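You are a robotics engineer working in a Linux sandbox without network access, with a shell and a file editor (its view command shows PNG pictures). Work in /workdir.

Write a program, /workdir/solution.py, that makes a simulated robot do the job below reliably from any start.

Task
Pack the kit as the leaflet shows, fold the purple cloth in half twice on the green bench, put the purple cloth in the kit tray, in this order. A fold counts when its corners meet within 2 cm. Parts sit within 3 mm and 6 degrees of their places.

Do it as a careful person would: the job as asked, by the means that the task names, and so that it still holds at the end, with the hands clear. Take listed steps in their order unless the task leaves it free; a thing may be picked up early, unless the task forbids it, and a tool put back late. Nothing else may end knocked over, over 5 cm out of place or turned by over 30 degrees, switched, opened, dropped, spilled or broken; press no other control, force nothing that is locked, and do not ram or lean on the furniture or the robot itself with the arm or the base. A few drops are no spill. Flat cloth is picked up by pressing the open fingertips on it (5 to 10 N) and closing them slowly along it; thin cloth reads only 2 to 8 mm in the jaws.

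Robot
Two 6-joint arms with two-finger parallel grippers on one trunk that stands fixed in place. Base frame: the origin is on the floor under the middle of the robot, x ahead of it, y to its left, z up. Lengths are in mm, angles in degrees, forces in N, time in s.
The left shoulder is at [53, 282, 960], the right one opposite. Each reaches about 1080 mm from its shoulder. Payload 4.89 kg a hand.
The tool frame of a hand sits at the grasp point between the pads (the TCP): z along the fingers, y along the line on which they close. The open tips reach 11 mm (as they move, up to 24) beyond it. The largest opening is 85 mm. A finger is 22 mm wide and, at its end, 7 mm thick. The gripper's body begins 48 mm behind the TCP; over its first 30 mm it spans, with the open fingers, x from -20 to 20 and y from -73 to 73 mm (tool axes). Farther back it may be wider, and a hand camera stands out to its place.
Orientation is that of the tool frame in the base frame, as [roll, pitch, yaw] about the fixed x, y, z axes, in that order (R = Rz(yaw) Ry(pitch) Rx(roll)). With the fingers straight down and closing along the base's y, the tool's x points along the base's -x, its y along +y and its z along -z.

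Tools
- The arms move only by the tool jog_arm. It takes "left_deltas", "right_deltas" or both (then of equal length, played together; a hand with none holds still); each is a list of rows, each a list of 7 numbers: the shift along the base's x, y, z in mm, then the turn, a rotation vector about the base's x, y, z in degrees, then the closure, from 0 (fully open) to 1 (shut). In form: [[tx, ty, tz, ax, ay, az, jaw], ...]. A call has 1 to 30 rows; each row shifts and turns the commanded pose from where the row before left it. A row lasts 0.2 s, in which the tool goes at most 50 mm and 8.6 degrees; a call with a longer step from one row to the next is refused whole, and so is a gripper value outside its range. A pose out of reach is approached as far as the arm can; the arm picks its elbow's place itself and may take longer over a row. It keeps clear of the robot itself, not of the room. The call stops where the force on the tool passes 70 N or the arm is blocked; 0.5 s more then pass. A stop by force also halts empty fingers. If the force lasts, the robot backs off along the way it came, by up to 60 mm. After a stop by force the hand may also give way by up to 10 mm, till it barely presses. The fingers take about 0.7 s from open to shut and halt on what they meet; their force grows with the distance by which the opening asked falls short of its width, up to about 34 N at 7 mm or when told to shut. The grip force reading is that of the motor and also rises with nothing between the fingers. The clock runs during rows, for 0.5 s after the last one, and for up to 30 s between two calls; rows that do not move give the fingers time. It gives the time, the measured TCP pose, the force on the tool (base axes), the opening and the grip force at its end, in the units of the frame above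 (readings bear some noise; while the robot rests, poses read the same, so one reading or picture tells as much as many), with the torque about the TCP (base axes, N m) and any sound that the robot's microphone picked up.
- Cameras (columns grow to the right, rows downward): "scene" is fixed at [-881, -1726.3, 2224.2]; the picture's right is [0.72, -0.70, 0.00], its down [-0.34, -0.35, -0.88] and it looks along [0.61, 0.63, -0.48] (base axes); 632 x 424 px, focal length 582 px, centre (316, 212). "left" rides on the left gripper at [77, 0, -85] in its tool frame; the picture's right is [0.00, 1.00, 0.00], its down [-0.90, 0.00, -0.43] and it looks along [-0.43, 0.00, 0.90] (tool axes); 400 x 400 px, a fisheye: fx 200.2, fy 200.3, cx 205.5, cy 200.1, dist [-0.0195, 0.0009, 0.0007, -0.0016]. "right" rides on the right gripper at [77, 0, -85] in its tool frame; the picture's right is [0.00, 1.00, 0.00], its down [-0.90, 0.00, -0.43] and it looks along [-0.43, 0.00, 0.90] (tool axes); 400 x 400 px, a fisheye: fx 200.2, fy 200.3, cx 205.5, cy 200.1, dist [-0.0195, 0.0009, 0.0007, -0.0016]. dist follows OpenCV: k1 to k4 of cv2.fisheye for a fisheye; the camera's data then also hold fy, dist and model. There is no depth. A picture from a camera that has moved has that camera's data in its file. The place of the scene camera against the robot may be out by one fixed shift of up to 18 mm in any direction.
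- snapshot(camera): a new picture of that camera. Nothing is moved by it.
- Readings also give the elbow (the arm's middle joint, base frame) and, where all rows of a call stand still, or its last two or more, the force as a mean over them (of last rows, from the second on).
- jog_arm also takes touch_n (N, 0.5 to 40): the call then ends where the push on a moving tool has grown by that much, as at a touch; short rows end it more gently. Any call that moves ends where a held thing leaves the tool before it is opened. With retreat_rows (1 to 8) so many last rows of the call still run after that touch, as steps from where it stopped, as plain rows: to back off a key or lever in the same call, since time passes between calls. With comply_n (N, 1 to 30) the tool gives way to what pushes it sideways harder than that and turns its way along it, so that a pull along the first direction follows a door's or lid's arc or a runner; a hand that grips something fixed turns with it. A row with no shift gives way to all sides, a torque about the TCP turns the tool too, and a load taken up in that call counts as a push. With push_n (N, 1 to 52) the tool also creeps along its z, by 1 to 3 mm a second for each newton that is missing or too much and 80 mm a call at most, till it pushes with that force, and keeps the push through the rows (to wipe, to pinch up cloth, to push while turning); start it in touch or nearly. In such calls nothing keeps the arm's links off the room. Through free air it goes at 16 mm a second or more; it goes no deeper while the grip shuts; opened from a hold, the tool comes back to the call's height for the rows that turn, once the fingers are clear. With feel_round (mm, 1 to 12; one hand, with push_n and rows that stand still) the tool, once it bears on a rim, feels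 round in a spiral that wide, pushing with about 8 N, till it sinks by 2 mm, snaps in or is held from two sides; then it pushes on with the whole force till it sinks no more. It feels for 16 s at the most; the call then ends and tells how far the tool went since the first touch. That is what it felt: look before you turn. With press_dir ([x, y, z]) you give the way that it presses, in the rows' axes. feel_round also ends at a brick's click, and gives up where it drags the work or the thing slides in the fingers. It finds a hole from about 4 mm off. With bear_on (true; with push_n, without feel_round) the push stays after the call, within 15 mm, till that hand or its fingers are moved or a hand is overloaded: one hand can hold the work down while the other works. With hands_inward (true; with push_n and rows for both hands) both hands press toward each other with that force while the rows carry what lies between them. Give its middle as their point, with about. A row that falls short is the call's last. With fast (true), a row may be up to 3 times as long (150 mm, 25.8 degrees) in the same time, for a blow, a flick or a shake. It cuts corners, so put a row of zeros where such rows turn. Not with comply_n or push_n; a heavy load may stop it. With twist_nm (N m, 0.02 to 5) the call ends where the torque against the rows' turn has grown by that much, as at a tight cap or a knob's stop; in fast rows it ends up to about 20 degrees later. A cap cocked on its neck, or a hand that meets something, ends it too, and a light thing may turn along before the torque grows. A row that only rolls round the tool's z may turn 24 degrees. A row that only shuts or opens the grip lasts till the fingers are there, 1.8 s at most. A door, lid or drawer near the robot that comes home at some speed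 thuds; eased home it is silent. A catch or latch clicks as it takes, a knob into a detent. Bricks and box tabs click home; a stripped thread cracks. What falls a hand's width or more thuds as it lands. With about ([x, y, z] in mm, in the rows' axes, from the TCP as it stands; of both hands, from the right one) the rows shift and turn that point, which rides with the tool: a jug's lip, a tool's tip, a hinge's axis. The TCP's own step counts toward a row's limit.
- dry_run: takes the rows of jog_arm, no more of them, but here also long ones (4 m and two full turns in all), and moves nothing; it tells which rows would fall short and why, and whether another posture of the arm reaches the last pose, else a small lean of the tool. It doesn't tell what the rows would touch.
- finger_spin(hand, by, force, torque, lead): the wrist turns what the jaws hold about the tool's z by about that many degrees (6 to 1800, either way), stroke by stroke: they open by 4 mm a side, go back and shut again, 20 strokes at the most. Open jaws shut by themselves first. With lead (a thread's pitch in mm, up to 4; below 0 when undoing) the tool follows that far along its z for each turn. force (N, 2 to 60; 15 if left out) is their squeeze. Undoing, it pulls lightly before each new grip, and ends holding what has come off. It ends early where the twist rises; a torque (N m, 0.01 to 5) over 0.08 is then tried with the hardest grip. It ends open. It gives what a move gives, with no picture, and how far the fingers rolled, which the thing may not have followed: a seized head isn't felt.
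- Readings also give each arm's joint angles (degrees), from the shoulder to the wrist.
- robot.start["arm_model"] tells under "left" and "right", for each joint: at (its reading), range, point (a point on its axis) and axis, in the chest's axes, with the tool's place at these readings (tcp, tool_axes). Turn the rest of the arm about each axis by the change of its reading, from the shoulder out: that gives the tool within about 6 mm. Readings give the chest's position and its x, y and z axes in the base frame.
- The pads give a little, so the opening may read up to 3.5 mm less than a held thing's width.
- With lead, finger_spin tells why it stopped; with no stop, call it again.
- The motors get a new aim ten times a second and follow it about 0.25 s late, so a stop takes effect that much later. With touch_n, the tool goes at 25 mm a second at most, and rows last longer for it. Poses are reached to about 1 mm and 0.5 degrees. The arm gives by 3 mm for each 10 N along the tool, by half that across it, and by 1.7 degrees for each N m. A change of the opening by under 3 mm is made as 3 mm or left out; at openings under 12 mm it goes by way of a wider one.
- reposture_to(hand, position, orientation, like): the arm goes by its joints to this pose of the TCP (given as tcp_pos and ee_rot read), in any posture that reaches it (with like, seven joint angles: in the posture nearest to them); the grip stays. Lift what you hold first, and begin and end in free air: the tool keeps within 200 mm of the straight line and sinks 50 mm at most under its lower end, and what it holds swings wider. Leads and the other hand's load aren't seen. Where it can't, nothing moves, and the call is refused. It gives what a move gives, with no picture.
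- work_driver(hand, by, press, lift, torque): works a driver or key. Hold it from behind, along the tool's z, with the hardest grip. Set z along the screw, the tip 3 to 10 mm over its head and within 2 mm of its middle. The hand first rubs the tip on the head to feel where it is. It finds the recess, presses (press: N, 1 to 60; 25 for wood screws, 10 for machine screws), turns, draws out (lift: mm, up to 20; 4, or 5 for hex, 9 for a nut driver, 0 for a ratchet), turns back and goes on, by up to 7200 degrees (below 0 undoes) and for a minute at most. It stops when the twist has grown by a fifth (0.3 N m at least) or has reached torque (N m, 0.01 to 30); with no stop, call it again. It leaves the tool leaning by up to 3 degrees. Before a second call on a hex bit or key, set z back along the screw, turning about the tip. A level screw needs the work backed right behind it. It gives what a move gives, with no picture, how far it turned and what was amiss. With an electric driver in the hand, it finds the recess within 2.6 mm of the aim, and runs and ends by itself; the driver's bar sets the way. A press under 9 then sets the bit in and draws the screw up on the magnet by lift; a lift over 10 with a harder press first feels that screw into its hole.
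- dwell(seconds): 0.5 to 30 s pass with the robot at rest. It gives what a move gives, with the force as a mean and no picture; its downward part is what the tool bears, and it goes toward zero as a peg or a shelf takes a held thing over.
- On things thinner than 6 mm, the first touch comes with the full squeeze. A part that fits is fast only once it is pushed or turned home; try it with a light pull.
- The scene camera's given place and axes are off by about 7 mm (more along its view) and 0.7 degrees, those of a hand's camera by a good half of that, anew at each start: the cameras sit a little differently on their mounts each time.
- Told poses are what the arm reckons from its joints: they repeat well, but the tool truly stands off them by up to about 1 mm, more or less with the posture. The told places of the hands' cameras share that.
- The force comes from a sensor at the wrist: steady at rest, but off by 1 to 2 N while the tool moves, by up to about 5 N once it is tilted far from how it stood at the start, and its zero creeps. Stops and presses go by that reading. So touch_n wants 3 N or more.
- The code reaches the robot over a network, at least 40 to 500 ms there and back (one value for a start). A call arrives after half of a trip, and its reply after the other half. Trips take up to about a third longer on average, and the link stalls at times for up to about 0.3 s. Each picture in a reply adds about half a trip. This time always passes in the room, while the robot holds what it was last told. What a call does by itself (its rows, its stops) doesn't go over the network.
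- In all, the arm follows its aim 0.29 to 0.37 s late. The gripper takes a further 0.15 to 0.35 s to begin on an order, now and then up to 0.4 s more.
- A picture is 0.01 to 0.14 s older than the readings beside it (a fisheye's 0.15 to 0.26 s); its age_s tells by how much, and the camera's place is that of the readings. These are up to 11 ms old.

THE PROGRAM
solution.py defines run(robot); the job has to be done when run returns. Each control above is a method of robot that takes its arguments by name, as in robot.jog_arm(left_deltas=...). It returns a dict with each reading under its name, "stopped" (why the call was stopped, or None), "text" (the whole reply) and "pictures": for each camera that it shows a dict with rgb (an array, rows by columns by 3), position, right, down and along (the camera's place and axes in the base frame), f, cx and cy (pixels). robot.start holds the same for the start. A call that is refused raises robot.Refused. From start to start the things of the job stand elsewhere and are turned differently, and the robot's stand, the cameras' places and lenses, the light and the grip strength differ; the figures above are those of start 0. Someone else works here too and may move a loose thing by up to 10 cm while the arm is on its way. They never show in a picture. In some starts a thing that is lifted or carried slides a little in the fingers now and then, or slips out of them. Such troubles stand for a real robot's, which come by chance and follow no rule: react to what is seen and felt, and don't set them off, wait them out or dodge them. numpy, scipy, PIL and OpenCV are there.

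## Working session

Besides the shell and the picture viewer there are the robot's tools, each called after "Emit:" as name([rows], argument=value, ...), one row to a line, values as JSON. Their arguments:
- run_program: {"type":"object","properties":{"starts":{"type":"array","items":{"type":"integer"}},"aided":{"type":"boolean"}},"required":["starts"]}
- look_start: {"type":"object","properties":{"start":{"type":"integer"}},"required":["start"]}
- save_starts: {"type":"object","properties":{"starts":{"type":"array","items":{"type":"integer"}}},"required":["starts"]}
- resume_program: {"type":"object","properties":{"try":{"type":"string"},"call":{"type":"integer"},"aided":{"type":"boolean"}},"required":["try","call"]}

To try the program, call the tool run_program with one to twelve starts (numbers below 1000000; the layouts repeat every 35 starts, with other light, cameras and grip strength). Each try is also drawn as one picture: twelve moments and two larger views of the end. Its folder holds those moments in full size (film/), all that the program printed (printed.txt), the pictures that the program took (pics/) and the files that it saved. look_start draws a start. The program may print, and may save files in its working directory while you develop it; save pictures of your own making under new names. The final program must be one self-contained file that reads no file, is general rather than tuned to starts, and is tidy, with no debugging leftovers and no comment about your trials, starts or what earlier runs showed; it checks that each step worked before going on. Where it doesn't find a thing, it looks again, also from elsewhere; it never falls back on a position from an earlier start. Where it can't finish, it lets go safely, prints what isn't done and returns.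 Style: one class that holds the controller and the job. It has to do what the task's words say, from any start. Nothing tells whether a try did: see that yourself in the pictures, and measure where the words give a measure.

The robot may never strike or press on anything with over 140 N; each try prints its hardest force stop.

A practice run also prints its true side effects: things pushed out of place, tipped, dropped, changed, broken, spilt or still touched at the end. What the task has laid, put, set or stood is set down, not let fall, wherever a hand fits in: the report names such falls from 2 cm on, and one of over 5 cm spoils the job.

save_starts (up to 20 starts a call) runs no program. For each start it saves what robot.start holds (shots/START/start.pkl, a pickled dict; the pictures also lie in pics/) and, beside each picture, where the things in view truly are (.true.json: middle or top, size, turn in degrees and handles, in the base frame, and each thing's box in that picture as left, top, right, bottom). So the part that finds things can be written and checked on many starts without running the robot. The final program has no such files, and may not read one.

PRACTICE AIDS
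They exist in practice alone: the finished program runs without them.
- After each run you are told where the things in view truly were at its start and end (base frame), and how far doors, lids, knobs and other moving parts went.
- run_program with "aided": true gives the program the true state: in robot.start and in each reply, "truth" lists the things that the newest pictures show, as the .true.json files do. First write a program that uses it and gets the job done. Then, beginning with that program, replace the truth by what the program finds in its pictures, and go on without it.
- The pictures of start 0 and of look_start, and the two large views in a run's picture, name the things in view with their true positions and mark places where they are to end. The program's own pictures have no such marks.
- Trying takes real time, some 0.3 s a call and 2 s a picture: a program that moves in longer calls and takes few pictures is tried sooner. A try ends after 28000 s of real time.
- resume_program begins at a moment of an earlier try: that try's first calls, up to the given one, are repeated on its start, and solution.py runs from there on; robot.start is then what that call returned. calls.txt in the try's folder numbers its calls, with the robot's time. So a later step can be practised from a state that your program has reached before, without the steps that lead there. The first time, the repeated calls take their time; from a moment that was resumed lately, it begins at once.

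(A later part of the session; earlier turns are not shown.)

Emit:
run_program(starts=[19,35,12,32,31,8,14,27], aided=true)

```text
start 19: the program ran to its end; ended at 333 s after 156 calls; force stops 0; side effects: none; picture: runs/080_start19/film.png
truly, at the start (base frame, mm): kit tray middle [794.0, 153.0, 769.0], turned -89.0 degrees; short black spool middle [906.0, -82.0, 766.0], turned -172.0 degrees; short red spool middle [666.0, -83.0, 766.0], turned 117.0 degrees; short teal spool middle [812.0, -11.0, 766.0], turned -9.0 degrees; short purple spool middle [735.0, -158.0, 766.0], turned 8.0 degrees; short white spool middle [835.0, -136.0, 766.0], turned 156.0 degrees; yellow bead tube middle [717.0, -101.0, 768.0], turned 90.0 degrees; pink bead tube middle [649.0, -212.0, 768.0], turned -147.0 degrees; blue bead tube middle [745.0, -23.0, 768.0], turned -159.0 degrees; orange bead tube middle [877.0, -223.0, 768.0], turned 124.0 degrees; green bead tube middle [896.0, -8.0, 768.0], turned -170.0 degrees; purple cloth middle [820.0, 468.0, 741.0], its own corners [[729.0, 640.0, 741.0], [651.0, 392.0, 741.0], [900.0, 307.0, 741.0], [979.0, 555.0, 741.0]], 100% lying open; green bench top [875.0, 360.0, 740.0], turned -90.0 degrees; kit tray top [735.0, 152.0, 745.0], turned -89.0 degrees
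truly, at the end (base frame, mm): kit tray middle [794.0, 153.0, 769.0], turned -89.0 degrees; short black spool middle [906.0, -82.0, 766.0], turned -172.0 degrees; short red spool middle [666.0, -83.0, 766.0], turned 117.0 degrees; short teal spool middle [812.0, -11.0, 766.0], turned -9.0 degrees; short purple spool middle [735.0, -158.0, 766.0], turned 8.0 degrees; short white spool middle [835.0, -136.0, 766.0], turned 156.0 degrees; yellow bead tube middle [717.0, -101.0, 768.0], turned 90.0 degrees; pink bead tube middle [649.0, -212.0, 768.0], turned -147.0 degrees; blue bead tube middle [745.0, -23.0, 768.0], turned -159.0 degrees; orange bead tube middle [877.0, -223.0, 768.0], turned 124.0 degrees; green bead tube middle [896.0, -8.0, 768.0], turned -170.0 degrees; purple cloth middle [736.0, 154.0, 749.0], its own corners [[669.0, 203.0, 746.0], [673.0, 194.0, 747.0], [670.0, 208.0, 746.0], [668.0, 197.0, 748.0]], 27% lying open; green bench top [875.0, 360.0, 740.0], turned -90.0 degrees; kit tray top [735.0, 152.0, 745.0], turned -89.0 degrees; class kit leaflet middle [1053.0, 0.0, 873.0], turned -90.0 degrees
f2 12 f3 14

start 35: the program ran to its end; ended at 500 s after 241 calls; force stops 0; side effects: none; picture: runs/080_start35/film.png
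truly, at the start (base frame, mm): kit tray middle [782.0, 114.0, 769.0], turned -85.0 degrees; short black spool middle [793.0, -98.0, 766.0], turned 95.0 degrees; short red spool middle [838.0, -203.0, 766.0], turned -81.0 degrees; short teal spool middle [898.0, -148.0, 766.0], turned 91.0 degrees; short purple spool middle [854.0, -48.0, 766.0], turned 89.0 degrees; short white spool middle [606.0, -250.0, 766.0], turned 70.0 degrees; yellow bead tube middle [650.0, -166.0, 768.0], turned -62.0 degrees; pink bead tube middle [778.0, -299.0, 768.0], turned 33.0 degrees; blue bead tube middle [736.0, -190.0, 768.0], turned -5.0 degrees; orange bead tube middle [874.0, -300.0, 768.0], turned 96.0 degrees; green bead tube middle [889.0, -236.0, 768.0], turned 24.0 degrees; purple cloth middle [805.0, 388.0, 741.0], its own corners [[689.0, 545.0, 741.0], [650.0, 287.0, 741.0], [910.0, 244.0, 741.0], [950.0, 498.0, 741.0]], 100% lying open; green bench top [875.0, 310.0, 740.0], turned -90.0 degrees; kit tray top [724.0, 109.0, 745.0], turned -85.0 degrees
truly, at the end (base frame, mm): kit tray middle [782.0, 114.0, 769.0], turned -85.0 degrees; short black spool middle [793.0, -98.0, 766.0], turned 95.0 degrees; short red spool middle [838.0, -203.0, 766.0], turned -81.0 degrees; short teal spool middle [898.0, -148.0, 766.0], turned 91.0 degrees; short purple spool middle [854.0, -48.0, 766.0], turned 89.0 degrees; short white spool middle [606.0, -250.0, 766.0], turned 70.0 degrees; yellow bead tube middle [650.0, -166.0, 768.0], turned -62.0 degrees; pink bead tube middle [778.0, -299.0, 768.0], turned 33.0 degrees; blue bead tube middle [736.0, -190.0, 768.0], turned -5.0 degrees; orange bead tube middle [874.0, -300.0, 768.0], turned 96.0 degrees; green bead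 tube middle [889.0, -236.0, 768.0], turned 24.0 degrees; purple cloth middle [725.0, 118.0, 749.0], its own corners [[650.0, 168.0, 746.0], [655.0, 160.0, 747.0], [659.0, 170.0, 747.0], [660.0, 161.0, 749.0]], 27% lying open; green bench top [875.0, 310.0, 740.0], turned -90.0 degrees; kit tray top [724.0, 109.0, 745.0], turned -85.0 degrees; class kit leaflet middle [1053.0, -50.0, 873.0], turned -90.0 degrees
 #83 ridge [241, 266, 253, 263]  #120 ridge [244, 266, 250, 263] f2 11 f3 13

start 12: the program ran to its end; ended at 380 s after 183 calls; force stops 0; side effects: none; picture: runs/080_start12/film.png
truly, at the start (base frame, mm): kit tray middle [835.0, 112.0, 769.0], turned -92.0 degrees; short black spool middle [750.0, -233.0, 766.0], turned 18.0 degrees; short red spool middle [928.0, -169.0, 766.0], turned -122.0 degrees; short teal spool middle [708.0, -45.0, 766.0], turned 86.0 degrees; short purple spool middle [872.0, -255.0, 766.0], turned -27.0 degrees; short white spool middle [798.0, -87.0, 766.0], turned -110.0 degrees; yellow bead tube middle [697.0, -111.0, 768.0], turned -39.0 degrees; pink bead tube middle [820.0, -145.0, 768.0], turned -135.0 degrees; blue bead tube middle [691.0, -239.0, 768.0], turned 149.0 degrees; orange bead tube middle [956.0, -106.0, 768.0], turned -80.0 degrees; green bead tube middle [748.0, -137.0, 768.0], turned 0.0 degrees; purple cloth middle [848.0, 364.0, 741.0], its own corners [[701.0, 492.0, 741.0], [717.0, 233.0, 741.0], [981.0, 244.0, 741.0], [965.0, 502.0, 741.0]], 100% lying open; green bench top [925.0, 310.0, 740.0], turned -90.0 degrees; kit tray top [776.0, 114.0, 745.0], turned -92.0 degrees
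truly, at the end (base frame, mm): kit tray middle [835.0, 112.0, 769.0], turned -92.0 degrees; short black spool middle [750.0, -233.0, 766.0], turned 18.0 degrees; short red spool middle [928.0, -169.0, 766.0], turned -122.0 degrees; short teal spool middle [708.0, -45.0, 766.0], turned 86.0 degrees; short purple spool middle [872.0, -255.0, 766.0], turned -27.0 degrees; short white spool middle [798.0, -87.0, 766.0], turned -110.0 degrees; yellow bead tube middle [697.0, -111.0, 768.0], turned -39.0 degrees; pink bead tube middle [820.0, -145.0, 768.0], turned -135.0 degrees; blue bead tube middle [691.0, -239.0, 768.0], turned 149.0 degrees; orange bead tube middle [956.0, -106.0, 768.0], turned -80.0 degrees; green bead tube middle [748.0, -137.0, 768.0], turned 0.0 degrees; purple cloth middle [774.0, 127.0, 749.0], its own corners [[718.0, 182.0, 746.0], [722.0, 173.0, 747.0], [718.0, 176.0, 747.0], [714.0, 180.0, 747.0]], 27% lying open; green bench top [925.0, 310.0, 740.0], turned -90.0 degrees; kit tray top [776.0, 114.0, 745.0], turned -92.0 degrees; class kit leaflet middle [1103.0, -38.0, 873.0], turned -90.0 degrees
 #62 ridge [253, 263, 245, 263] f2 11 f3 11

start 32: the program ran to its end; ended at 331 s after 150 calls; force stops 0; side effects: none; picture: runs/080_start32/film.png
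truly, at the start (base frame, mm): kit tray middle [780.0, 91.0, 769.0], turned -90.0 degrees; short black spool middle [767.0, -242.0, 766.0], turned -88.0 degrees; short red spool middle [886.0, -296.0, 766.0], turned -169.0 degrees; short teal spool middle [724.0, -71.0, 766.0], turned 136.0 degrees; short purple spool middle [844.0, -208.0, 766.0], turned 108.0 degrees; short white spool middle [870.0, -81.0, 766.0], turned 163.0 degrees; yellow bead tube middle [692.0, -179.0, 768.0], turned 132.0 degrees; pink bead tube middle [915.0, -241.0, 768.0], turned 135.0 degrees; blue bead tube middle [813.0, -114.0, 768.0], turned -16.0 degrees; orange bead tube middle [752.0, -154.0, 768.0], turned 27.0 degrees; green bead tube middle [690.0, -249.0, 768.0], turned 77.0 degrees; purple cloth middle [847.0, 419.0, 741.0], its own corners [[711.0, 559.0, 741.0], [707.0, 299.0, 741.0], [971.0, 289.0, 741.0], [975.0, 547.0, 741.0]], 100% lying open; green bench top [875.0, 310.0, 740.0], turned -90.0 degrees; kit tray top [721.0, 91.0, 745.0], turned -90.0 degrees
truly, at the end (base frame, mm): kit tray middle [780.0, 91.0, 769.0], turned -90.0 degrees; short black spool middle [767.0, -242.0, 766.0], turned -88.0 degrees; short red spool middle [886.0, -296.0, 766.0], turned -169.0 degrees; short teal spool middle [724.0, -71.0, 766.0], turned 136.0 degrees; short purple spool middle [844.0, -208.0, 766.0], turned 108.0 degrees; short white spool middle [870.0, -81.0, 766.0], turned 163.0 degrees; yellow bead tube middle [692.0, -179.0, 768.0], turned 132.0 degrees; pink bead tube middle [915.0, -241.0, 768.0], turned 135.0 degrees; blue bead tube middle [813.0, -114.0, 768.0], turned -16.0 degrees; orange bead tube middle [752.0, -154.0, 768.0], turned 27.0 degrees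; green bead tube middle [690.0, -249.0, 768.0], turned 77.0 degrees; purple cloth middle [720.0, 97.0, 750.0], its own corners [[654.0, 149.0, 746.0], [655.0, 137.0, 746.0], [657.0, 153.0, 747.0], [652.0, 140.0, 749.0]], 27% lying open; green bench top [875.0, 310.0, 740.0], turned -90.0 degrees; kit tray top [721.0, 91.0, 745.0], turned -90.0 degrees; class kit leaflet middle [1053.0, -50.0, 873.0], turned -90.0 degrees
f2 17 f3 16

start 31: the program ran to its end; ended at 452 s after 242 calls; force stops 0; side effects: none; picture: runs/080_start31/film.png
truly, at the start (base frame, mm): kit tray middle [815.0, 64.0, 769.0], turned 85.0 degrees; short black spool middle [781.0, -122.0, 766.0], turned 81.0 degrees; short red spool middle [871.0, -189.0, 766.0], turned -40.0 degrees; short teal spool middle [752.0, -213.0, 766.0], turned 163.0 degrees; short purple spool middle [761.0, -299.0, 766.0], turned -76.0 degrees; short white spool middle [894.0, -336.0, 766.0], turned 95.0 degrees; yellow bead tube middle [958.0, -102.0, 768.0], turned 110.0 degrees; pink bead tube middle [828.0, -313.0, 768.0], turned 161.0 degrees; blue bead tube middle [953.0, -168.0, 768.0], turned -77.0 degrees; orange bead tube middle [863.0, -132.0, 768.0], turned -77.0 degrees; green bead tube middle [726.0, -102.0, 768.0], turned -80.0 degrees; purple cloth middle [816.0, 399.0, 741.0], its own corners [[676.0, 536.0, 741.0], [677.0, 276.0, 741.0], [941.0, 271.0, 741.0], [941.0, 530.0, 741.0]], 100% lying open; green bench top [925.0, 260.0, 740.0], turned -90.0 degrees; kit tray top [874.0, 59.0, 745.0], turned 85.0 degrees
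truly, at the end (base frame, mm): kit tray middle [815.0, 64.0, 769.0], turned 85.0 degrees; short black spool middle [781.0, -122.0, 766.0], turned 81.0 degrees; short red spool middle [871.0, -189.0, 766.0], turned -40.0 degrees; short teal spool middle [752.0, -213.0, 766.0], turned 163.0 degrees; short purple spool middle [761.0, -299.0, 766.0], turned -76.0 degrees; short white spool middle [894.0, -336.0, 766.0], turned 95.0 degrees; yellow bead tube middle [958.0, -102.0, 768.0], turned 110.0 degrees; pink bead tube middle [828.0, -313.0, 768.0], turned 161.0 degrees; blue bead tube middle [953.0, -168.0, 768.0], turned -77.0 degrees; orange bead tube middle [863.0, -132.0, 768.0], turned -77.0 degrees; green bead tube middle [726.0, -102.0, 768.0], turned -80.0 degrees; purple cloth middle [876.0, 64.0, 751.0], its own corners [[819.0, 125.0, 746.0], [824.0, 115.0, 747.0], [822.0, 108.0, 748.0], [816.0, 116.0, 747.0]], 26% lying open; green bench top [925.0, 260.0, 740.0], turned -90.0 degrees; kit tray top [874.0, 59.0, 745.0], turned 85.0 degrees; class kit leaflet middle [1093.0, -144.0, 873.0], turned -88.0 degrees
 #62 ridge [256, 265, 231, 263]  #118 ridge [254, 265, 245, 262] f2 8 #240 REACH f3 17

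start 8: the program ran to its end; ended at 295 s after 150 calls; force stops 0; side effects: none; picture: runs/080_start8/film.png
truly, at the start (base frame, mm): kit tray middle [781.0, 61.0, 769.0], turned -91.0 degrees; short black spool middle [764.0, -240.0, 766.0], turned 116.0 degrees; short red spool middle [798.0, -104.0, 766.0], turned 16.0 degrees; short teal spool middle [669.0, -225.0, 766.0], turned 117.0 degrees; short purple spool middle [672.0, -334.0, 766.0], turned 88.0 degrees; short white spool middle [890.0, -168.0, 766.0], turned -74.0 degrees; yellow bead tube middle [719.0, -325.0, 768.0], turned 85.0 degrees; pink bead tube middle [872.0, -106.0, 768.0], turned -141.0 degrees; blue bead tube middle [799.0, -158.0, 768.0], turned -10.0 degrees; orange bead tube middle [688.0, -98.0, 768.0], turned -77.0 degrees; green bead tube middle [789.0, -343.0, 768.0], turned 167.0 degrees; purple cloth middle [849.0, 367.0, 741.0], its own corners [[759.0, 540.0, 741.0], [679.0, 293.0, 741.0], [928.0, 205.0, 741.0], [1009.0, 452.0, 741.0]], 100% lying open; green bench top [875.0, 260.0, 740.0], turned -90.0 degrees; kit tray top [722.0, 62.0, 745.0], turned -91.0 degrees
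truly, at the end (base frame, mm): kit tray middle [781.0, 61.0, 769.0], turned -91.0 degrees; short black spool middle [764.0, -240.0, 766.0], turned 116.0 degrees; short red spool middle [798.0, -104.0, 766.0], turned 16.0 degrees; short teal spool middle [669.0, -225.0, 766.0], turned 117.0 degrees; short purple spool middle [672.0, -334.0, 766.0], turned 88.0 degrees; short white spool middle [890.0, -168.0, 766.0], turned -74.0 degrees; yellow bead tube middle [719.0, -325.0, 768.0], turned 85.0 degrees; pink bead tube middle [872.0, -106.0, 768.0], turned -141.0 degrees; blue bead tube middle [799.0, -158.0, 768.0], turned -10.0 degrees; orange bead tube middle [688.0, -98.0, 768.0], turned -77.0 degrees; green bead tube middle [789.0, -343.0, 768.0], turned 167.0 degrees; purple cloth middle [721.0, 70.0, 749.0], its own corners [[657.0, 126.0, 746.0], [658.0, 115.0, 746.0], [659.0, 128.0, 747.0], [656.0, 116.0, 748.0]], 28% lying open; green bench top [875.0, 260.0, 740.0], turned -90.0 degrees; kit tray top [722.0, 62.0, 745.0], turned -91.0 degrees; class kit leaflet middle [1044.0, -106.0, 873.0], turned -89.0 degrees
f2 10 f3 13

start 14: the program ran to its end; ended at 278 s after 153 calls; force stops 0; side effects: none; picture: runs/080_start14/film.png
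truly, at the start (base frame, mm): kit tray middle [772.0, 44.0, 769.0], turned -100.0 degrees; short black spool middle [847.0, -203.0, 766.0], turned 176.0 degrees; short red spool middle [694.0, -265.0, 766.0], turned 50.0 degrees; short teal spool middle [904.0, -302.0, 766.0], turned -45.0 degrees; short purple spool middle [842.0, -143.0, 766.0], turned -133.0 degrees; short white spool middle [654.0, -327.0, 766.0], turned 8.0 degrees; yellow bead tube middle [749.0, -264.0, 768.0], turned 109.0 degrees; pink bead tube middle [798.0, -281.0, 768.0], turned -26.0 degrees; blue bead tube middle [760.0, -161.0, 768.0], turned -152.0 degrees; orange bead tube middle [675.0, -194.0, 768.0], turned 180.0 degrees; green bead tube middle [748.0, -218.0, 768.0], turned -75.0 degrees; purple cloth middle [783.0, 332.0, 741.0], its own corners [[637.0, 463.0, 741.0], [650.0, 203.0, 741.0], [914.0, 210.0, 741.0], [902.0, 470.0, 741.0]], 100% lying open; green bench top [875.0, 260.0, 740.0], turned -90.0 degrees; kit tray top [714.0, 54.0, 745.0], turned -100.0 degrees
truly, at the end (base frame, mm): kit tray middle [772.0, 44.0, 769.0], turned -100.0 degrees; short black spool middle [847.0, -203.0, 766.0], turned 176.0 degrees; short red spool middle [694.0, -265.0, 766.0], turned 50.0 degrees; short teal spool middle [904.0, -302.0, 766.0], turned -45.0 degrees; short purple spool middle [842.0, -143.0, 766.0], turned -133.0 degrees; short white spool middle [654.0, -327.0, 766.0], turned 8.0 degrees; yellow bead tube middle [749.0, -264.0, 768.0], turned 109.0 degrees; pink bead tube middle [798.0, -281.0, 768.0], turned -26.0 degrees; blue bead tube middle [760.0, -161.0, 768.0], turned -152.0 degrees; orange bead tube middle [675.0, -194.0, 768.0], turned 180.0 degrees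; green bead tube middle [748.0, -218.0, 768.0], turned -75.0 degrees; purple cloth middle [716.0, 61.0, 749.0], its own corners [[662.0, 126.0, 746.0], [663.0, 117.0, 747.0], [664.0, 126.0, 750.0], [659.0, 120.0, 749.0]], 27% lying open; green bench top [875.0, 260.0, 740.0], turned -90.0 degrees; kit tray top [714.0, 54.0, 745.0], turned -100.0 degrees; class kit leaflet middle [1053.0, -100.0, 873.0], turned -90.0 degrees
f2 9 f3 10

start 27: the program ran to its end; ended at 513 s after 243 calls; force stops 0; side effects: none; picture: runs/080_start27/film.png
truly, at the start (base frame, mm): kit tray middle [783.0, 138.0, 769.0], turned -89.0 degrees; short black spool middle [661.0, -210.0, 766.0], turned -77.0 degrees; short red spool middle [797.0, -153.0, 766.0], turned 89.0 degrees; short teal spool middle [717.0, -148.0, 766.0], turned -82.0 degrees; short purple spool middle [749.0, -47.0, 766.0], turned 110.0 degrees; short white spool middle [902.0, -240.0, 766.0], turned -95.0 degrees; yellow bead tube middle [871.0, -42.0, 768.0], turned 177.0 degrees; pink bead tube middle [811.0, -29.0, 768.0], turned 32.0 degrees; blue bead tube middle [739.0, -207.0, 768.0], turned -152.0 degrees; orange bead tube middle [856.0, -113.0, 768.0], turned 129.0 degrees; green bead tube middle [920.0, -109.0, 768.0], turned 77.0 degrees; purple cloth middle [785.0, 463.0, 741.0], its own corners [[656.0, 609.0, 741.0], [640.0, 350.0, 744.0], [902.0, 327.0, 741.0], [920.0, 585.0, 741.0]], 100% lying open; green bench top [875.0, 360.0, 740.0], turned -90.0 degrees; kit tray top [724.0, 137.0, 745.0], turned -89.0 degrees
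truly, at the end (base frame, mm): kit tray middle [783.0, 138.0, 769.0], turned -89.0 degrees; short black spool middle [661.0, -210.0, 766.0], turned -77.0 degrees; short red spool middle [797.0, -153.0, 766.0], turned 89.0 degrees; short teal spool middle [717.0, -148.0, 766.0], turned -82.0 degrees; short purple spool middle [749.0, -47.0, 766.0], turned 110.0 degrees; short white spool middle [902.0, -240.0, 766.0], turned -95.0 degrees; yellow bead tube middle [871.0, -42.0, 768.0], turned 177.0 degrees; pink bead tube middle [811.0, -29.0, 768.0], turned 32.0 degrees; blue bead tube middle [739.0, -207.0, 768.0], turned -152.0 degrees; orange bead tube middle [856.0, -113.0, 768.0], turned 129.0 degrees; green bead tube middle [920.0, -109.0, 768.0], turned 77.0 degrees; purple cloth middle [726.0, 144.0, 749.0], its own corners [[658.0, 198.0, 746.0], [662.0, 191.0, 747.0], [664.0, 200.0, 748.0], [663.0, 193.0, 748.0]], 26% lying open; green bench top [875.0, 360.0, 740.0], turned -90.0 degrees; kit tray top [724.0, 137.0, 745.0], turned -89.0 degrees; class kit leaflet middle [1052.0, -57.0, 873.0], turned -90.0 degrees
 #64 ridge [233, 266, 255, 265]  #120 ridge [246, 266, 253, 265] f2 8 f3 9
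```

```bash
cd /workdir; python tools/lg.py fold 080 | sed -e 's/| flap.*| top-bot/| top-bot/'; python tools/lg.py carry 080 | cut -c1-400 | sed -e 's/| edg.*| f3/| f3/' | cut -c1-130
```

```text
080_12 {} half 7 5 10 9 f1 -2 -4 | 4 -5 | top-bot 6 -1 03 4 1 -1 12 6 3 -1 = 11
080_14 {} half 7 7 f1 3 -5 | 4 -7 | top-bot 4 -0 03 0 2 1 12 8 3 -1 = 9
080_19 {} half 4 5 f1 3 -6 | 2 -9 | top-bot 6 -3 03 -3 0 1 12 8 2 -1 = 12
080_27 {} half 7 13 8 12 7 9 13 14 f1 1 -5 | 5 -7 | top-bot 4 -2 03 -1 2 1 12 7 4 -1 = 8
080_31 {} half 5 14 6 13 5 6 13 13 f1 3 -5 | 4 -7 | top-bot 0 1 03 3 1 0 12 7 3 -1 = 8
080_32 {} half 3 8 f1 3 -10 | -2 -11 | top-bot 8 -6 03 -3 1 1 12 11 -2 0 = 17
080_35 {} half 4 12 11 12 11 12 15 12 f1 -7 -6 | 2 -6 | top-bot 4 -6 03 -1 -5 0 12 7 2 -1 = 11
080_8 {} half 7 7 f1 2 -7 | 1 -10 | top-bot 4 -2 03 -2 1 1 12 10 0 0 = 10
080_12 {} f2 11 D[3 1 -5 -0] T[-4 1 4 -1] z[1 0 1 2] | f3 11 D[4 3 -6 -1] T[1 -3 1 1] z[1 0 1 1] | len 76 top 22 uv -95 -68 49 64
080_14 {} f2 9 D[2 3 -5 1] T[-1 0 3 -2] z[1 0 1 0] | f3 10 D[0 3 -5 1] T[4 -2 3 -4] z[3 0 1 4] | len 82 top 21 uv -89 -63 55 73
080_19 {} f2 12 D[0 2 -5 3] T[-2 1 5 -4] z[1 0 1 0] | f3 14 D[0 2 -6 4] T[4 -1 4 -6] z[2 0 1 0] | len 81 top 25 uv -85 -63 64 72
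080_27 {} f2 8 D[1 3 -4 0] T[-1 1 3 -3] z[2 0 1 1] | f3 9 D[-3 4 -3 1] T[1 0 3 -5] z[2 0 1 2] | len 82 top 25 uv -83 -65 58 70
080_31 {} f2 8 D[2 3 -4 -1] T[0 -2 1 1] z[1 0 1 1] | f3 17 D[3 7 -3 -7] T[3 -6 -2 5] z[1 0 1 2] | len 76 top 27 uv -56 -69 78 62
080_32 {} f2 17 D[0 2 -4 2] T[-3 0 9 -6] z[1 0 0 0] | f3 16 D[-1 3 -5 3] T[5 -3 6 -8] z[3 0 0 1] | len 81 top 26 uv -87 -69 66 70
080_35 {} f2 11 D[-3 4 -2 1] T[-5 2 5 -2] z[2 0 1 2] | f3 13 D[-5 7 -2 0] T[1 1 4 -6] z[3 0 1 1] | len 83 top 24 uv -86 -68 53 63
080_8 {} f2 10 D[0 3 -4 1] T[-1 -1 6 -3] z[2 0 0 1] | f3 13 D[-2 3 -4 3] T[5 -3 5 -6] z[2 0 0 1] | len 82 top 26 uv -91 -65 57 69
```

```bash
cd /workdir && ls src keep && diff keep/src_078/p7_cloth.py src/p7_cloth.py; diff -rq keep/src_078 src; cat clean.sh
```

```text
keep:
solution_063.py
solution_074.py
solution_075.py
solution_078.py
src_063
src_067
src_072b
src_074
src_075
src_078

src:
dbg.py
p0_head.py
p1_move.py
p2_see.py
p3_plan.py
p4_survey.py
p5_kit.py
p6_cloth_see.py
p7_cloth.py
p9_run.py
x1.py
x2.py
x3.py
x4.py
73c73
<         for yaw, nearer, aside, lean in product((0, -10, -20), (0, 22), range(0, 72, 8), range(22, 50, 2)):
---
>         for yaw, nearer, aside, lean in product((0, -10, -20), (0, 22), range(0, 72, 8), range(22, 46, 2)):
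132c132
<         for inset in (4.5, 7.5, 3.0, 6.0):
---
>         for inset, most_miss in ((4.5, 9), (7.5, 10), (3.0, 12), (6.0, 17)):
137,138c137,139
<             spots = {"left": (left_end - 19.5 * left, attitude(yaw - 90, 8)),
<                      "right": (right_end + inset * left + 1.5 * ahead, attitude(yaw + 90, lean, 180))}
---
>             slant = (corners[:2] - corners[2:]).mean(0) @ left / 4      # the best crease for a skewed square
>             spots = {"left": (left_end - 19.5 * left + (slant - 1.2) * ahead, attitude(yaw - 90, 8)),
>                      "right": (right_end + inset * left - slant * ahead, attitude(yaw + 90, lean, 180))}
145c146
<                 if self.halves_match(corners) and self.has_cloth(*HANDS):
---
>                 if self.corner_miss(corners, spots) < most_miss and self.has_cloth(*HANDS):
166,169c167,170
<     def halves_match(self, corners):
<         """Whether each hand has drawn in the corners on both sides of its pinch by about as much."""
<         yaw = self.yaw_of(corners)
<         ahead = heading(yaw)
---
>     def corner_miss(self, corners, spots):
>         """By how much the corners, as the pinching hands see them, will miss each other once they are folded."""
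>         yaw = bearing(spots["left"][0] - spots["right"][0]) - 90
>         ahead, misses = heading(yaw), [0.0]
172,178c173,178
<             ends = [self.see_corner(view, corners[k] + drawn * ahead, yaw + 135 + 90 * k)
<                     for k, drawn in zip(pair, (15, -15))]
<             uneven = 0 if any(end is None for end in ends) else (np.mean(ends, 0) - corners[[*pair]].mean(0)) @ ahead
<             self.probe("half" + hand, uneven=uneven)
<             if abs(uneven) > 6.5:
<                 return False
<         return True
---
>             near, far = (self.see_corner(view, corners[k] + drawn * ahead, yaw + 135 + 90 * k)
>                          for k, drawn in zip(pair, (15, -15)))
>             if near is not None and far is not None:
>                 misses.append(np.linalg.norm(near + 2 * ((spots[hand][0] - near) @ ahead) * ahead - far))
>             self.probe("half" + hand, uneven=misses[-1])
>         return max(misses)
Files keep/src_078/p7_cloth.py and src/p7_cloth.py differ
Files keep/src_078/x1.py and src/x1.py differ
#!/bin/bash
cd /workdir; cat src/p[0-9]*.py | grep -v -E '^\s*self\.(note|probe)\(|^\s*self\.dbg = ' > solution.py; python -m py_compile solution.py && wc -l solution.py; grep -n -E 'self\.v\[|dbg|probe|note\(' solution.py
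```

```bash
cd /workdir && cp keep/solution_078.py solution.py && cp src/p7_cloth.py tmp/p7_080.py && cp keep/src_078/p7_cloth.py src/ && cat src/p7_cloth.py && cat tmp/w31.py
```

```text
    # ------------------------------------------------------------------ handling the cloth

    @staticmethod
    def tips_at(point, axes, gap=None):
        """A hand's part of a leg that puts the middle of its shut fingertips at a point."""
        return np.asarray(point, float) - FINGER_TIP * axes[:, 2], axes, gap

    def lowest_tip_at(self, point, axes, gap=None):
        """As tips_at, but for the lower edge of the fingertips of a leaning hand."""
        return self.tips_at(point + 11 * np.clip(axes[2, 0] / 0.2, -1, 1) * axes[:, 0], axes, gap)

    def steepest(self, hand, point, toward, lean, roll):
        """Tool axes that lean by so much, or by as much more as the fingertips need to get to a point."""
        while lean < 48 and not self.in_reach(hand, *self.tips_at(point, attitude(toward, lean, roll))[:2]):
            lean += 3
        return attitude(toward, lean, roll)

    def press(self, spots, gap, force, level):
        """Sets open fingertips down on the cloth; spots maps hands to (xy, axes)."""
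        self.play(*({hand: self.lowest_tip_at(at(xy, z), axes, gap) for hand, (xy, axes) in spots.items()}
                    for z in (level + 45, level)), step=40)
        for _ in range(3):
            self.play({**dict.fromkeys(spots, (None, None, None)), "rows": 10}, push_n=force, press_dir=DOWNWARD)
            if all(self.reading[hand + "_contact_force"][2] > force - 4 for hand in spots):
                break

    def pinch(self, spots, gap, level, rows):
        """Pinches the cloth up off the bench, and tells whether each hand has some of it."""
        self.press(spots, gap, 8, level)
        self.play({**dict.fromkeys(spots, (None, None, 0)), "rows": rows}, push_n=8, press_dir=DOWNWARD)
        self.play({**{hand: (self.pose(hand)[0] + 4 * UP, None, None) for hand in spots}, "rows": 3}, {"rows": 2})
        return self.has_cloth(*spots)

    def has_cloth(self, *hands):
        return all(0.7 < self.reading[hand + "_finger_gap"] < 15 for hand in hands)

    def expect_cloth(self, *hands):
        if not self.has_cloth(*hands):
            raise Failure("the cloth has slipped from the fingers")

    def unpinch(self, hands, gap):
        """Lets a pinched fold go and smooths it out."""
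        self.play({**dict.fromkeys(hands, (None, None, None)), "rows": 6}, push_n=6, press_dir=DOWNWARD)
        self.play({**dict.fromkeys(hands, (None, None, gap)), "rows": 8}, push_n=6, press_dir=DOWNWARD)
        self.play({hand: (self.pose(hand)[0] + 70 * UP, None, None) for hand in hands}, step=20)

    def slide(self, start, yaw, path, end_yaw, level=CLOTH_TOP, gap=80):
        """Presses the left fingertips on the cloth and slides it along a path, turning it on the way."""
        self.go("left", at(start, 850), attitude(yaw, 0), gap)
        self.press({"left": (start, attitude(yaw, 0))}, gap, 7, level)
        z = self.pose("left")[0][2]
        yaws = np.linspace(yaw, end_yaw, len(path) + 1)[1:]
        self.play(*({"left": (at(xy, z), attitude(way, 0), None)} for xy, way in zip(path, yaws)),
                  step=12, twist=3.5, push_n=7, press_dir=DOWNWARD)
        self.go("left", at(self.pose("left")[0], 800), step=40)

    def tray_wall(self):
        """How far to the left the tray reaches."""
        return self.on_tray(*(TRAY_HALF * [[1, 1], [1, -1], [-1, 1], [-1, -1]]).T)[:, 1].max()

    def first_fold_legs(self, spots, ahead):
        """The way of the pinched middle of the cloth: up till both halves hang, then down toward the robot."""
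        across = np.cross(UP, at(ahead, 0))
        return [{hand: self.lowest_tip_at(at(xy + forward * ahead, BENCH + up), turn(across, -pitch) @ axes)
                 for hand, (xy, axes) in spots.items()}
                for forward, up, pitch in ((0, 20, 0), (10, 60, 8), (40, 145, 20), (40, 118, 20), (-20, 96, 30),
                                           (-85, 32, 45), (-105, 10, 45))]

    def plan_first_fold(self):
        """Where the cloth's middle is to lie, how it is to be turned, and how the right hand leans
        to get to it over the packed tray."""
        best = (-np.inf, None)
        for yaw, nearer, aside, lean in product((0, -10, -20), (0, 22), range(0, 72, 8), range(22, 50, 2)):
            ahead, left = heading(yaw), heading(yaw + 90)
            xy = np.array([self.edge + CLOTH / 2 + 5 - nearer, self.tray_wall() + 28 - CLOTH / 2 * ahead[1] + aside])
            axes = attitude(yaw + 90, lean, 180)
            cost = 0.02 * aside + 0.05 * lean + 0.25 * nearer - 0.3 * yaw
            if 10 - cost <= best[0]:
                continue
            poses = [self.lowest_tip_at(at(xy + forward * ahead, BENCH), axes) for forward in (0, 20)]
            poses += [leg["right"] for leg in self.first_fold_legs({"right": (xy, axes)}, ahead)]
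            if all(self.in_reach("right", *pose[:2]) for pose in poses):
                worth = min(10, *(self.clearance(self.arm_shape("right", *pose[:2], 32)) for pose in poses)) - cost
                if worth > best[0]:
                    best = (worth, (xy + (CLOTH / 2 - 14) * left, yaw, lean))
        if best[1] is None:
            raise Failure("the tray leaves no room to fold the cloth within reach")
        return best[1]

    @staticmethod
    def yaw_of(corners):
        return bearing(corners[0] + corners[3] - corners[1] - corners[2]) - 90

    @staticmethod
    def sides_of(corners):
        """The lengths of the left, near, right and far side."""
        return np.linalg.norm(corners - np.roll(corners, 1, 0), axis=1)

    def pull_out(self, corners):
        """Draws a ridge out of the open cloth, by the far or left end of the side that it has shortened."""
        sides = self.sides_of(corners)
        other, end = sorted(corners[[sides.argmin() - 1, sides.argmin()]], key=sum)
        start, yaw = end + 55 * unit(corners.mean(0) - end), self.yaw_of(corners)
        self.slide(start, yaw, [start + (CLOTH - sides.min() + 12) * unit(end - other)], yaw, gap=30)

    def lay_out(self, middle, yaw, near):
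        """Slides the open cloth till it lies flat around a point, with its stripes along the first fold
        and turned as asked; gives its corners."""
        for _ in range(9):
            corners = self.see_cloth(near)
            near, now, sides = corners.mean(0), self.yaw_of(corners), self.sides_of(corners)
            if np.abs(sides - CLOTH).max() > 100:
                raise Failure("the cloth does not lie open")
            if sides.min() < CLOTH - 14 - 0.3 * max(0, self.edge - corners[:, 0].min()):       # overhang droops
                self.note("ridge", "left", sides)
                self.pull_out(corners)
            elif not self.stripes_lie_across(corners):
                free = np.array([self.edge + 185, max(near[1], self.tray_wall() + 195)])
                self.slide(near, now - 45, [0.3 * near + 0.7 * free] + [free] * 4, 45, BENCH - 3)
                near = free
            elif np.linalg.norm(near - middle) > 9 or abs(now - yaw) > 4:
                way = bearing(middle - near)        # draw it by its leading part, since pushing raises ridges
                self.slide(near + 55 * heading(way), now, [middle + 55 * heading(way + yaw - now)], yaw, BENCH - 3)
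                near = middle
            else:
                return corners
        raise Failure("the cloth cannot be laid out for folding")

    def fold_once(self, near):
        """Pinches the cloth at both ends of its middle line, lifts it and lays it down doubled."""
        middle, turned, lean = self.plan_first_fold()
        for inset in (4.5, 7.5, 3.0, 6.0):
            corners = self.lay_out(middle, turned, near)
            yaw = self.yaw_of(corners)
            ahead, left = heading(yaw), heading(yaw + 90)
            left_end, right_end = self.middle_line(corners)
            spots = {"left": (left_end - 19.5 * left, attitude(yaw - 90, 8)),
                     "right": (right_end + inset * left + 1.5 * ahead, attitude(yaw + 90, lean, 180))}
            over = {hand: self.lowest_tip_at(at(xy, BENCH + 130), axes, 32) for hand, (xy, axes) in spots.items()}
            self.play({"left": (at(middle + [-20, 150], 920), attitude(-45, 0), None),
                       "right": ([640, 0, 970], attitude(60, lean, 180), None)}, over)
            if self.pinch(spots, 32, BENCH + 5, 6):
                legs = self.first_fold_legs(spots, ahead)
                self.play(legs[0], step=15)
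                if self.halves_match(corners) and self.has_cloth(*HANDS):
                    break
            self.unpinch(HANDS, 32)
            self.park("right")
            near = middle
        else:
            raise Failure("the cloth cannot be pinched up")
        self.play(*legs[1:3], step=15)
        self.probe("top1")
        self.expect_cloth(*HANDS)
        self.play(*legs[3:], step=12)
        self.probe("down1")
        self.play({**dict.fromkeys(HANDS, (None, None, 16)), "rows": 2})
        self.play(*({hand: (self.pose(hand)[0] + at(-back * ahead, up), None, None) for hand in HANDS}
                    for back, up in ((25, 6), (40, 60), (40, 130))), step=15)
        self.park("right")
        strip = self.see_cloth(middle - 40 * ahead)
        if np.abs(self.sides_of(strip) - CLOTH * np.array([0.5, 1, 0.5, 1])).max() > 25:
            raise Failure("the first fold has not come out right")
        return strip

    def halves_match(self, corners):
        """Whether each hand has drawn in the corners on both sides of its pinch by about as much."""
        yaw = self.yaw_of(corners)
        ahead = heading(yaw)
        for hand, pair in (("left", (0, 3)), ("right", (1, 2))):
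            view = self.look(hand)
            ends = [self.see_corner(view, corners[k] + drawn * ahead, yaw + 135 + 90 * k)
                    for k, drawn in zip(pair, (15, -15))]
            uneven = 0 if any(end is None for end in ends) else (np.mean(ends, 0) - corners[[*pair]].mean(0)) @ ahead
            self.probe("half" + hand, uneven=uneven)
            if abs(uneven) > 6.5:
                return False
        return True

    def hang_over_edge(self, strip):
        """Turns the doubled cloth end on to the robot and slides that end over the bench's edge.

        Gives how far left the outermost stripe of the hanging end is, and the far left corner on the bench.
        """
        x, wall = self.edge + CLOTH / 2 + 4, self.tray_wall()
        y = min(wall + 150, np.sqrt(1040 ** 2 - (self.edge + 120) ** 2) - 372)
        yaw = bearing(strip[3] - strip[2]) - 90
        self.slide(strip[2:].mean(0) - 64 * heading(yaw), yaw - 90, [(x, wall + 160), (x, wall + 150), (x, y)], 0)
        strip = self.see_cloth((x, y))
        yaw = bearing(strip[3] - strip[0])
        start = strip[0] + (OVERHANG + 28) * heading(yaw) - 68 * heading(yaw + 90)
        self.slide(start, yaw, [(self.edge + 25, y)], 0)
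        wanted = np.array([self.edge + CLOTH - OVERHANG, y + CLOTH / 4])
        for aside in (30, 60, 0):
            view = self.look_from("left", (self.edge + 130, y + aside, 955), attitude(0, 0))
            far = self.see_corner(view, wanted, 45)
            if far is not None and abs(far[0] - wanted[0]) < 12:
                return self.see_flap(wanted[1]), far
            if far is not None:
                self.slide(far - [120, CLOTH / 4], 0, [wanted - [120, CLOTH / 4]], 0)
        raise Failure("the cloth does not hang over the bench's edge as it should")

    @staticmethod
    def sideways(hand, inward, lean, roll):
        """Tool axes for a hand that points at the cloth from its own side, mirrored for the other hand."""
        return attitude(-SIDE[hand] * inward, lean, ROLL[hand] + SIDE[hand] * roll)

    def take_flap(self, ys, z):
        """Closes both hands on the hanging flap by its faces, each from its own side."""
        gaps = {"left": 48, "right": 66}

        def leg(back, out, shut=False):
            poses = {}
            for hand in HANDS:
                axes = self.sideways(hand, 52, 80, 14)
                point = np.array([self.edge + 36.4 - 0.633 * gaps[hand], ys[hand] + SIDE[hand] * out, z])
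                poses[hand] = self.tips_at(point - back * axes[:, 2], axes, 0 if shut else gaps[hand])
            return poses

        beside = {
            "left": ([self.edge - 40, ys["left"] + 120, 850], self.sideways("left", 52, 35, 0), gaps["left"]),
            "right": ([self.edge - 60, ys["right"] - 160, 860], self.sideways("right", 52, 40, 45), gaps["right"])}
        self.play(*({"right": ([560, -50, 950], attitude(60, 20, roll), None)} for roll in (-60, 60)),
                  beside, leg(70, 14), step=30)
        for _ in range(3):
            self.play(leg(25, 12), step=30)
            self.play(leg(-3, 0), step=10, touch_n=8)
            self.reading = self.robot.dwell(seconds=0.5)
            self.play({**leg(0, 0, shut=True), "rows": 6}, {"rows": 3})
            if self.has_cloth(*HANDS):
                return
            self.play({**leg(0, 0), "rows": 5})
            z += 5
        raise Failure("the hanging end of the cloth cannot be taken")

    def draw_out(self, hand):
        """Opens the fingers a little and draws them out sideways from between the cloth's layers."""
        self.go(hand, gap=14, rows=3)
        self.play(*({hand: (self.pose(hand)[0] + [10, SIDE[hand] * out, up], None, None)}
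                    for out, up in ((24, 6), (44, 60))), step=8)

    def fold_twice(self, strip):
        """Takes the doubled cloth by its near end and turns that over onto the far end."""
        stripe, far = self.hang_over_edge(strip)
        ys = {"left": stripe - 22.5, "right": stripe - 102.5}
        z = BENCH - max(52, CLOTH - 12 - (far[0] - self.edge))
        self.take_flap(ys, z)
        self.probe("took")
        lowest = {"left": 0, "right": BENCH + (46 if ys["right"] - self.tray_wall() < 90 else 21)}
        ends = {"left": (75, 48, 255), "right": (58, 48, 260)}      # each hand's bearing, lean and roll at the end
        last = self.tips_at([far[0] - 18, ys["right"], lowest["right"]], self.sideways("right", *ends["right"]))
        if self.clearance(self.wrist_shape("right", *last[:2])) < 20:
            ends["right"] = (58, 40, 260)       # a steeper hand lifts its wrist over the packed parts

        def leg(x, level, roll, share, slack):
            poses = {}
            for hand, (inward, lean, most_roll) in ends.items():
                axes = self.sideways(hand, np.interp(share, [0, 1], [52, inward]),
                                     np.interp(share, [0, 0.77], [80, lean]), min(roll, most_roll))
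                point = [x, ys[hand] - SIDE[hand] * slack, max(level, lowest[hand] * (share > 0.5))]
                poses[hand] = self.tips_at(point, axes)
            return poses

        crease = far[0] - CLOTH / 2 - 2
        self.play(leg(self.edge - 22, z + 6, 34, 0, 3.6), leg(self.edge - 30, BENCH - 5, 90, 0.1, 12),
                  leg(self.edge - 22, BENCH + 35, 135, 0.2, 12), leg(self.edge + 15, BENCH + 75, 165, 0.35, 12),
                  leg(crease, BENCH + 98, 185, 0.5, 12), step=12)
        seen = self.see_corner(self.look("left"), far - [8, 0], 45)       # the far end gives a little
        far = far - [8, 0] if seen is None else seen
        self.probe("up", far=far, flap=stripe)
        shift = far[1] - 33.5 - ys["left"]
        ys = {hand: y + shift for hand, y in ys.items()}
        self.play(leg(crease + 65, BENCH + 65, 215, 0.8, 9.6), leg(far[0] - 26, BENCH + 32, 270, 1, 4.8),
                  leg(far[0] - 18, BENCH + 14, 270, 1, 2), step=10)
        self.probe("laid")
        self.draw_out("right")
        self.probe("open")
        pin = np.array([far[0] - 45, ys["left"] - 48])      # hold the layers down while the other hand leaves
        self.press({"right": (pin, self.steepest("right", at(pin, BENCH + 50), 58, 25, -80))}, 14, 5, BENCH + 12)
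        self.probe("pin")
        self.draw_out("left")
        self.rise("right", BENCH + 90)
        self.play({"left": ([self.edge + 100, ys["left"] + 20, 880], self.sideways("left", 30, 20, 100), None),
                   "right": ([600, -50, 950], attitude(60, 20, -90), None)})
        square = self.see_cloth(far - CLOTH / 4, 190)
        if np.abs(self.sides_of(square) - CLOTH / 2).max() > 34:
            raise Failure("the second fold has not come out right")
        return square

    def fold_cloth(self):
        near = self.see_cloth().mean(0)
        self.find_edge(near[1])
        self.square = self.fold_twice(self.fold_once(near))

    def offer_corner(self, square, way):
        """Turns the folded cloth and slides it till its loose corners stick out over the bench's edge.

        They now point along the bearing way; it gives their place at the end.
        """
        def turn_left(middle, corner):
            return (CORNER_WAY - bearing(corner - middle) + 180) % 360 - 180

        outward = heading(CORNER_WAY)
        wanted = np.array([self.edge - CORNER_OUT, max(square[:, 1].mean(), self.tray_wall() + 150) + 60])
        middle, corner = square.mean(0), square[np.argmax(square @ heading(way))]
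        for _ in range(3):      # turn it first, while the bench bears all of it
            end, spin = np.array([self.edge + 130, wanted[1] - 46]), turn_left(middle, corner)
            self.slide(middle, -spin / 2, [end] * 3, spin / 2)
            square = self.see_cloth(end, 190)
            middle, corner = square.mean(0), square[np.argmax(square @ outward)]
            if abs(turn_left(middle, corner)) < 25:
                break
        diagonal = np.linalg.norm(corner - square[np.argmin(square @ outward)])
        spin, end = turn_left(middle, corner), wanted - np.linalg.norm(corner - middle) * outward
        for _ in range(3):      # the loose corners droop now, so go by the one opposite them
            self.slide(middle, -spin / 2, [end], spin / 2)
            square = self.see_cloth(end, 190)
            corner = square[np.argmin(square @ outward)] + diagonal * outward
            self.probe("edge", want=wanted, seen=square, est=corner)
            if abs(corner[0] - wanted[0]) < 6:
                return corner
            middle, spin, end = end, 0, end + wanted - corner
        raise Failure("the folded cloth does not slide to the bench's edge")

    def take_corner(self, corner):
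        """Closes the level left hand on the corners that stick out, one finger below and one above."""
        axes, ahead = attitude(CORNER_GRASP, 78, 90), heading(CORNER_GRASP)
        tip = corner + (self.edge - 10.5 - corner[0]) / ahead[0] * ahead

        def leg(back, up, gap=None):
            return {"left": self.tips_at(at(tip - back * ahead, BENCH + up), axes, gap)}

        self.play({"left": (at(tip - 90 * ahead, 860), attitude(CORNER_GRASP, 30, 45), 44)},
                  leg(70, 40), leg(55, -6), step=30)
        self.play(leg(0, -6), step=10)
        self.play({**leg(0, 4, 0), "rows": 8}, {"rows": 3})
        self.probe("pinched")
        if not self.has_cloth("left"):
            self.play({**leg(0, -6, 44), "rows": 5}, leg(55, -6), leg(70, 40), step=15)
            self.go("left", at(tip, 900), attitude(-30, 10, 20))
            return False
        self.play(*({"left": self.tips_at(at(tip + forward * heading(CORNER_WAY - 180), BENCH + up),
                                          attitude(CORNER_GRASP, lean, 90))}
                    for forward, up, lean in ((5, 35, 60), (50, 110, 25), (85, 175, 10), (85, 240, 10))), step=14)
        return True

    def lay_in_tray(self):
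        """Lets the hanging cloth down into the compartment, far corner first, and draws it out flat."""
        yaw = bearing(self.tray_axes[0]) % 180 - 90
        diagonal, toward = heading(yaw - 45), yaw - 45 + CORNER_GRASP - (CORNER_WAY - 180)
        end = self.on_tray(0, COMPARTMENT_V) + 4 * heading(yaw) - 18 * heading(yaw + 90) - 70 * diagonal

        def leg(xy, up):
            point = at(xy, TRAY_FLOOR + up)
            return {"left": self.tips_at(point, self.steepest("left", point, toward, 15, 90))}

        self.play({**leg(end + 70 * diagonal, 235), "right": ([600, -250, 950], None, None)}, step=25)
        self.expect_cloth("left")
        self.play(leg(end + 145 * diagonal, 170), step=14)
        self.play(*(leg(end + forward * diagonal, up)
                    for forward, up in ((112, 148), (62, 113), (26, 74), (2, 35), (0, 10))), step=10)
        self.probe("down")
        self.go("left", gap=16, rows=5)
        self.play(*(leg(end - back * heading(toward), up) for back, up in ((24, 22), (30, 70))), step=6)

    def stow_cloth(self):
        """Takes the folded cloth by its four loose corners, so that they stay together,
        and lays it into the tray's compartment."""
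        view = self.look_from("left", at(self.tray_middle + [-10, 30], 1000), attitude(-10, 10))
        if not self.track_tray(view, self.tray_middle):
            self.find_tray("left")
        square, way = self.square, 45
        for _ in range(3):
            if self.take_corner(self.offer_corner(square, way)):
                break
            square, way = self.see_cloth(square.mean(0), 190), CORNER_WAY
        else:
            raise Failure("the folded cloth cannot be taken")
        self.lay_in_tray()
        middle = self.on_tray(0, COMPARTMENT_V)
        view = self.look_from("left", at(middle, 950), attitude(-20, 12))
        lying = self.cloth_corners(view, middle, 170, TRAY_FLOOR + 5)
        if lying is None or (np.abs((lying - middle) @ self.tray_axes.T) > COMPARTMENT_HALF + 10).any():
            raise Failure("the cloth does not lie in the compartment")

import sys,types; sys.path[:0]=['/workdir','/workdir/tools','/workdir/tmp']
from w22 import *
from w12 import loadpic
import pickle
S=N
def one(d):
    allp=[f for f in sorted(glob.glob(d+'/pics/*.png')) if not f.split('/')[-1].startswith('000')]
    fs={h:[f for f in allp if f.endswith(h+'.png')] for h in S.HANDS}
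    class K(S.KitPacker):
        def look_from(s,hand,place,axes):
            s.view=s.as_view(hand,loadpic(fs[hand].pop(0))); return s.view
    k=K(types.SimpleNamespace(start={})); k.calibrate('left'); k.calibrate('right')
    pos=[json.load(open(f[:-3]+'json'))['position'] for f in allp]; out=[]
    for i,f in enumerate(allp[:-1]):
        if f.endswith('left.png') and 845<pos[i][2]<865 and allp[i+1].endswith('right.png') and pos[i+1][1]>150 and pos[i+1][2]<905:
            v=k.as_view('left',loadpic(allp[i-1])); c=k.cloth_corners(v,v.origin,330); yaw=k.yaw_of(c); AX=S.heading(np.array([yaw,yaw+90])); r=[]
            for hand,pair,g in (('left',(0,3),f),('right',(1,2),allp[i+1])):
                v=k.as_view(hand,loadpic(g))
                e=[k.see_corner(v,c[j]+dr*AX[0],yaw+135+90*j) for j,dr in zip(pair,(15,-15))]
                if any(x is None for x in e): r+=[np.nan]*3; continue
                r+=[(np.mean(e,0)-c[[*pair]].mean(0))@AX[0],(e[0]-e[1])@AX[1],(c[pair[0]]-c[pair[1]])@AX[1]]
            out.append(r)
    t=[np.nan]*5
    if glob.glob(d+'/log.pkl'):
        L=pickle.load(open(d+'/log.pkl','rb'))
        if 'f3' in L: C=L['f1']['C']; t=[*(C[0]-C[3])[:2],*(C[1]-C[2])[:2],np.linalg.norm(L['f3']['C'][:,None]-L['f3']['C'],axis=-1).max()]
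    return d.split('/')[-1],out,t
if __name__=='__main__':
    A=Pool(2).map(one,[d for r in ('073','074','075','078') for d in sorted(glob.glob(f'/workdir/runs/{r}_*'))]); pickle.dump(A,open('/workdir/tmp/w31.pkl','wb'))
    for n,o,t in A:
        for r in o: print(n.replace('start',''),' '.join(f'{x:5.1f}' for x in r),'' if np.isnan(t[0]) else ' '.join(f'{x:.0f}' for x in t))
```

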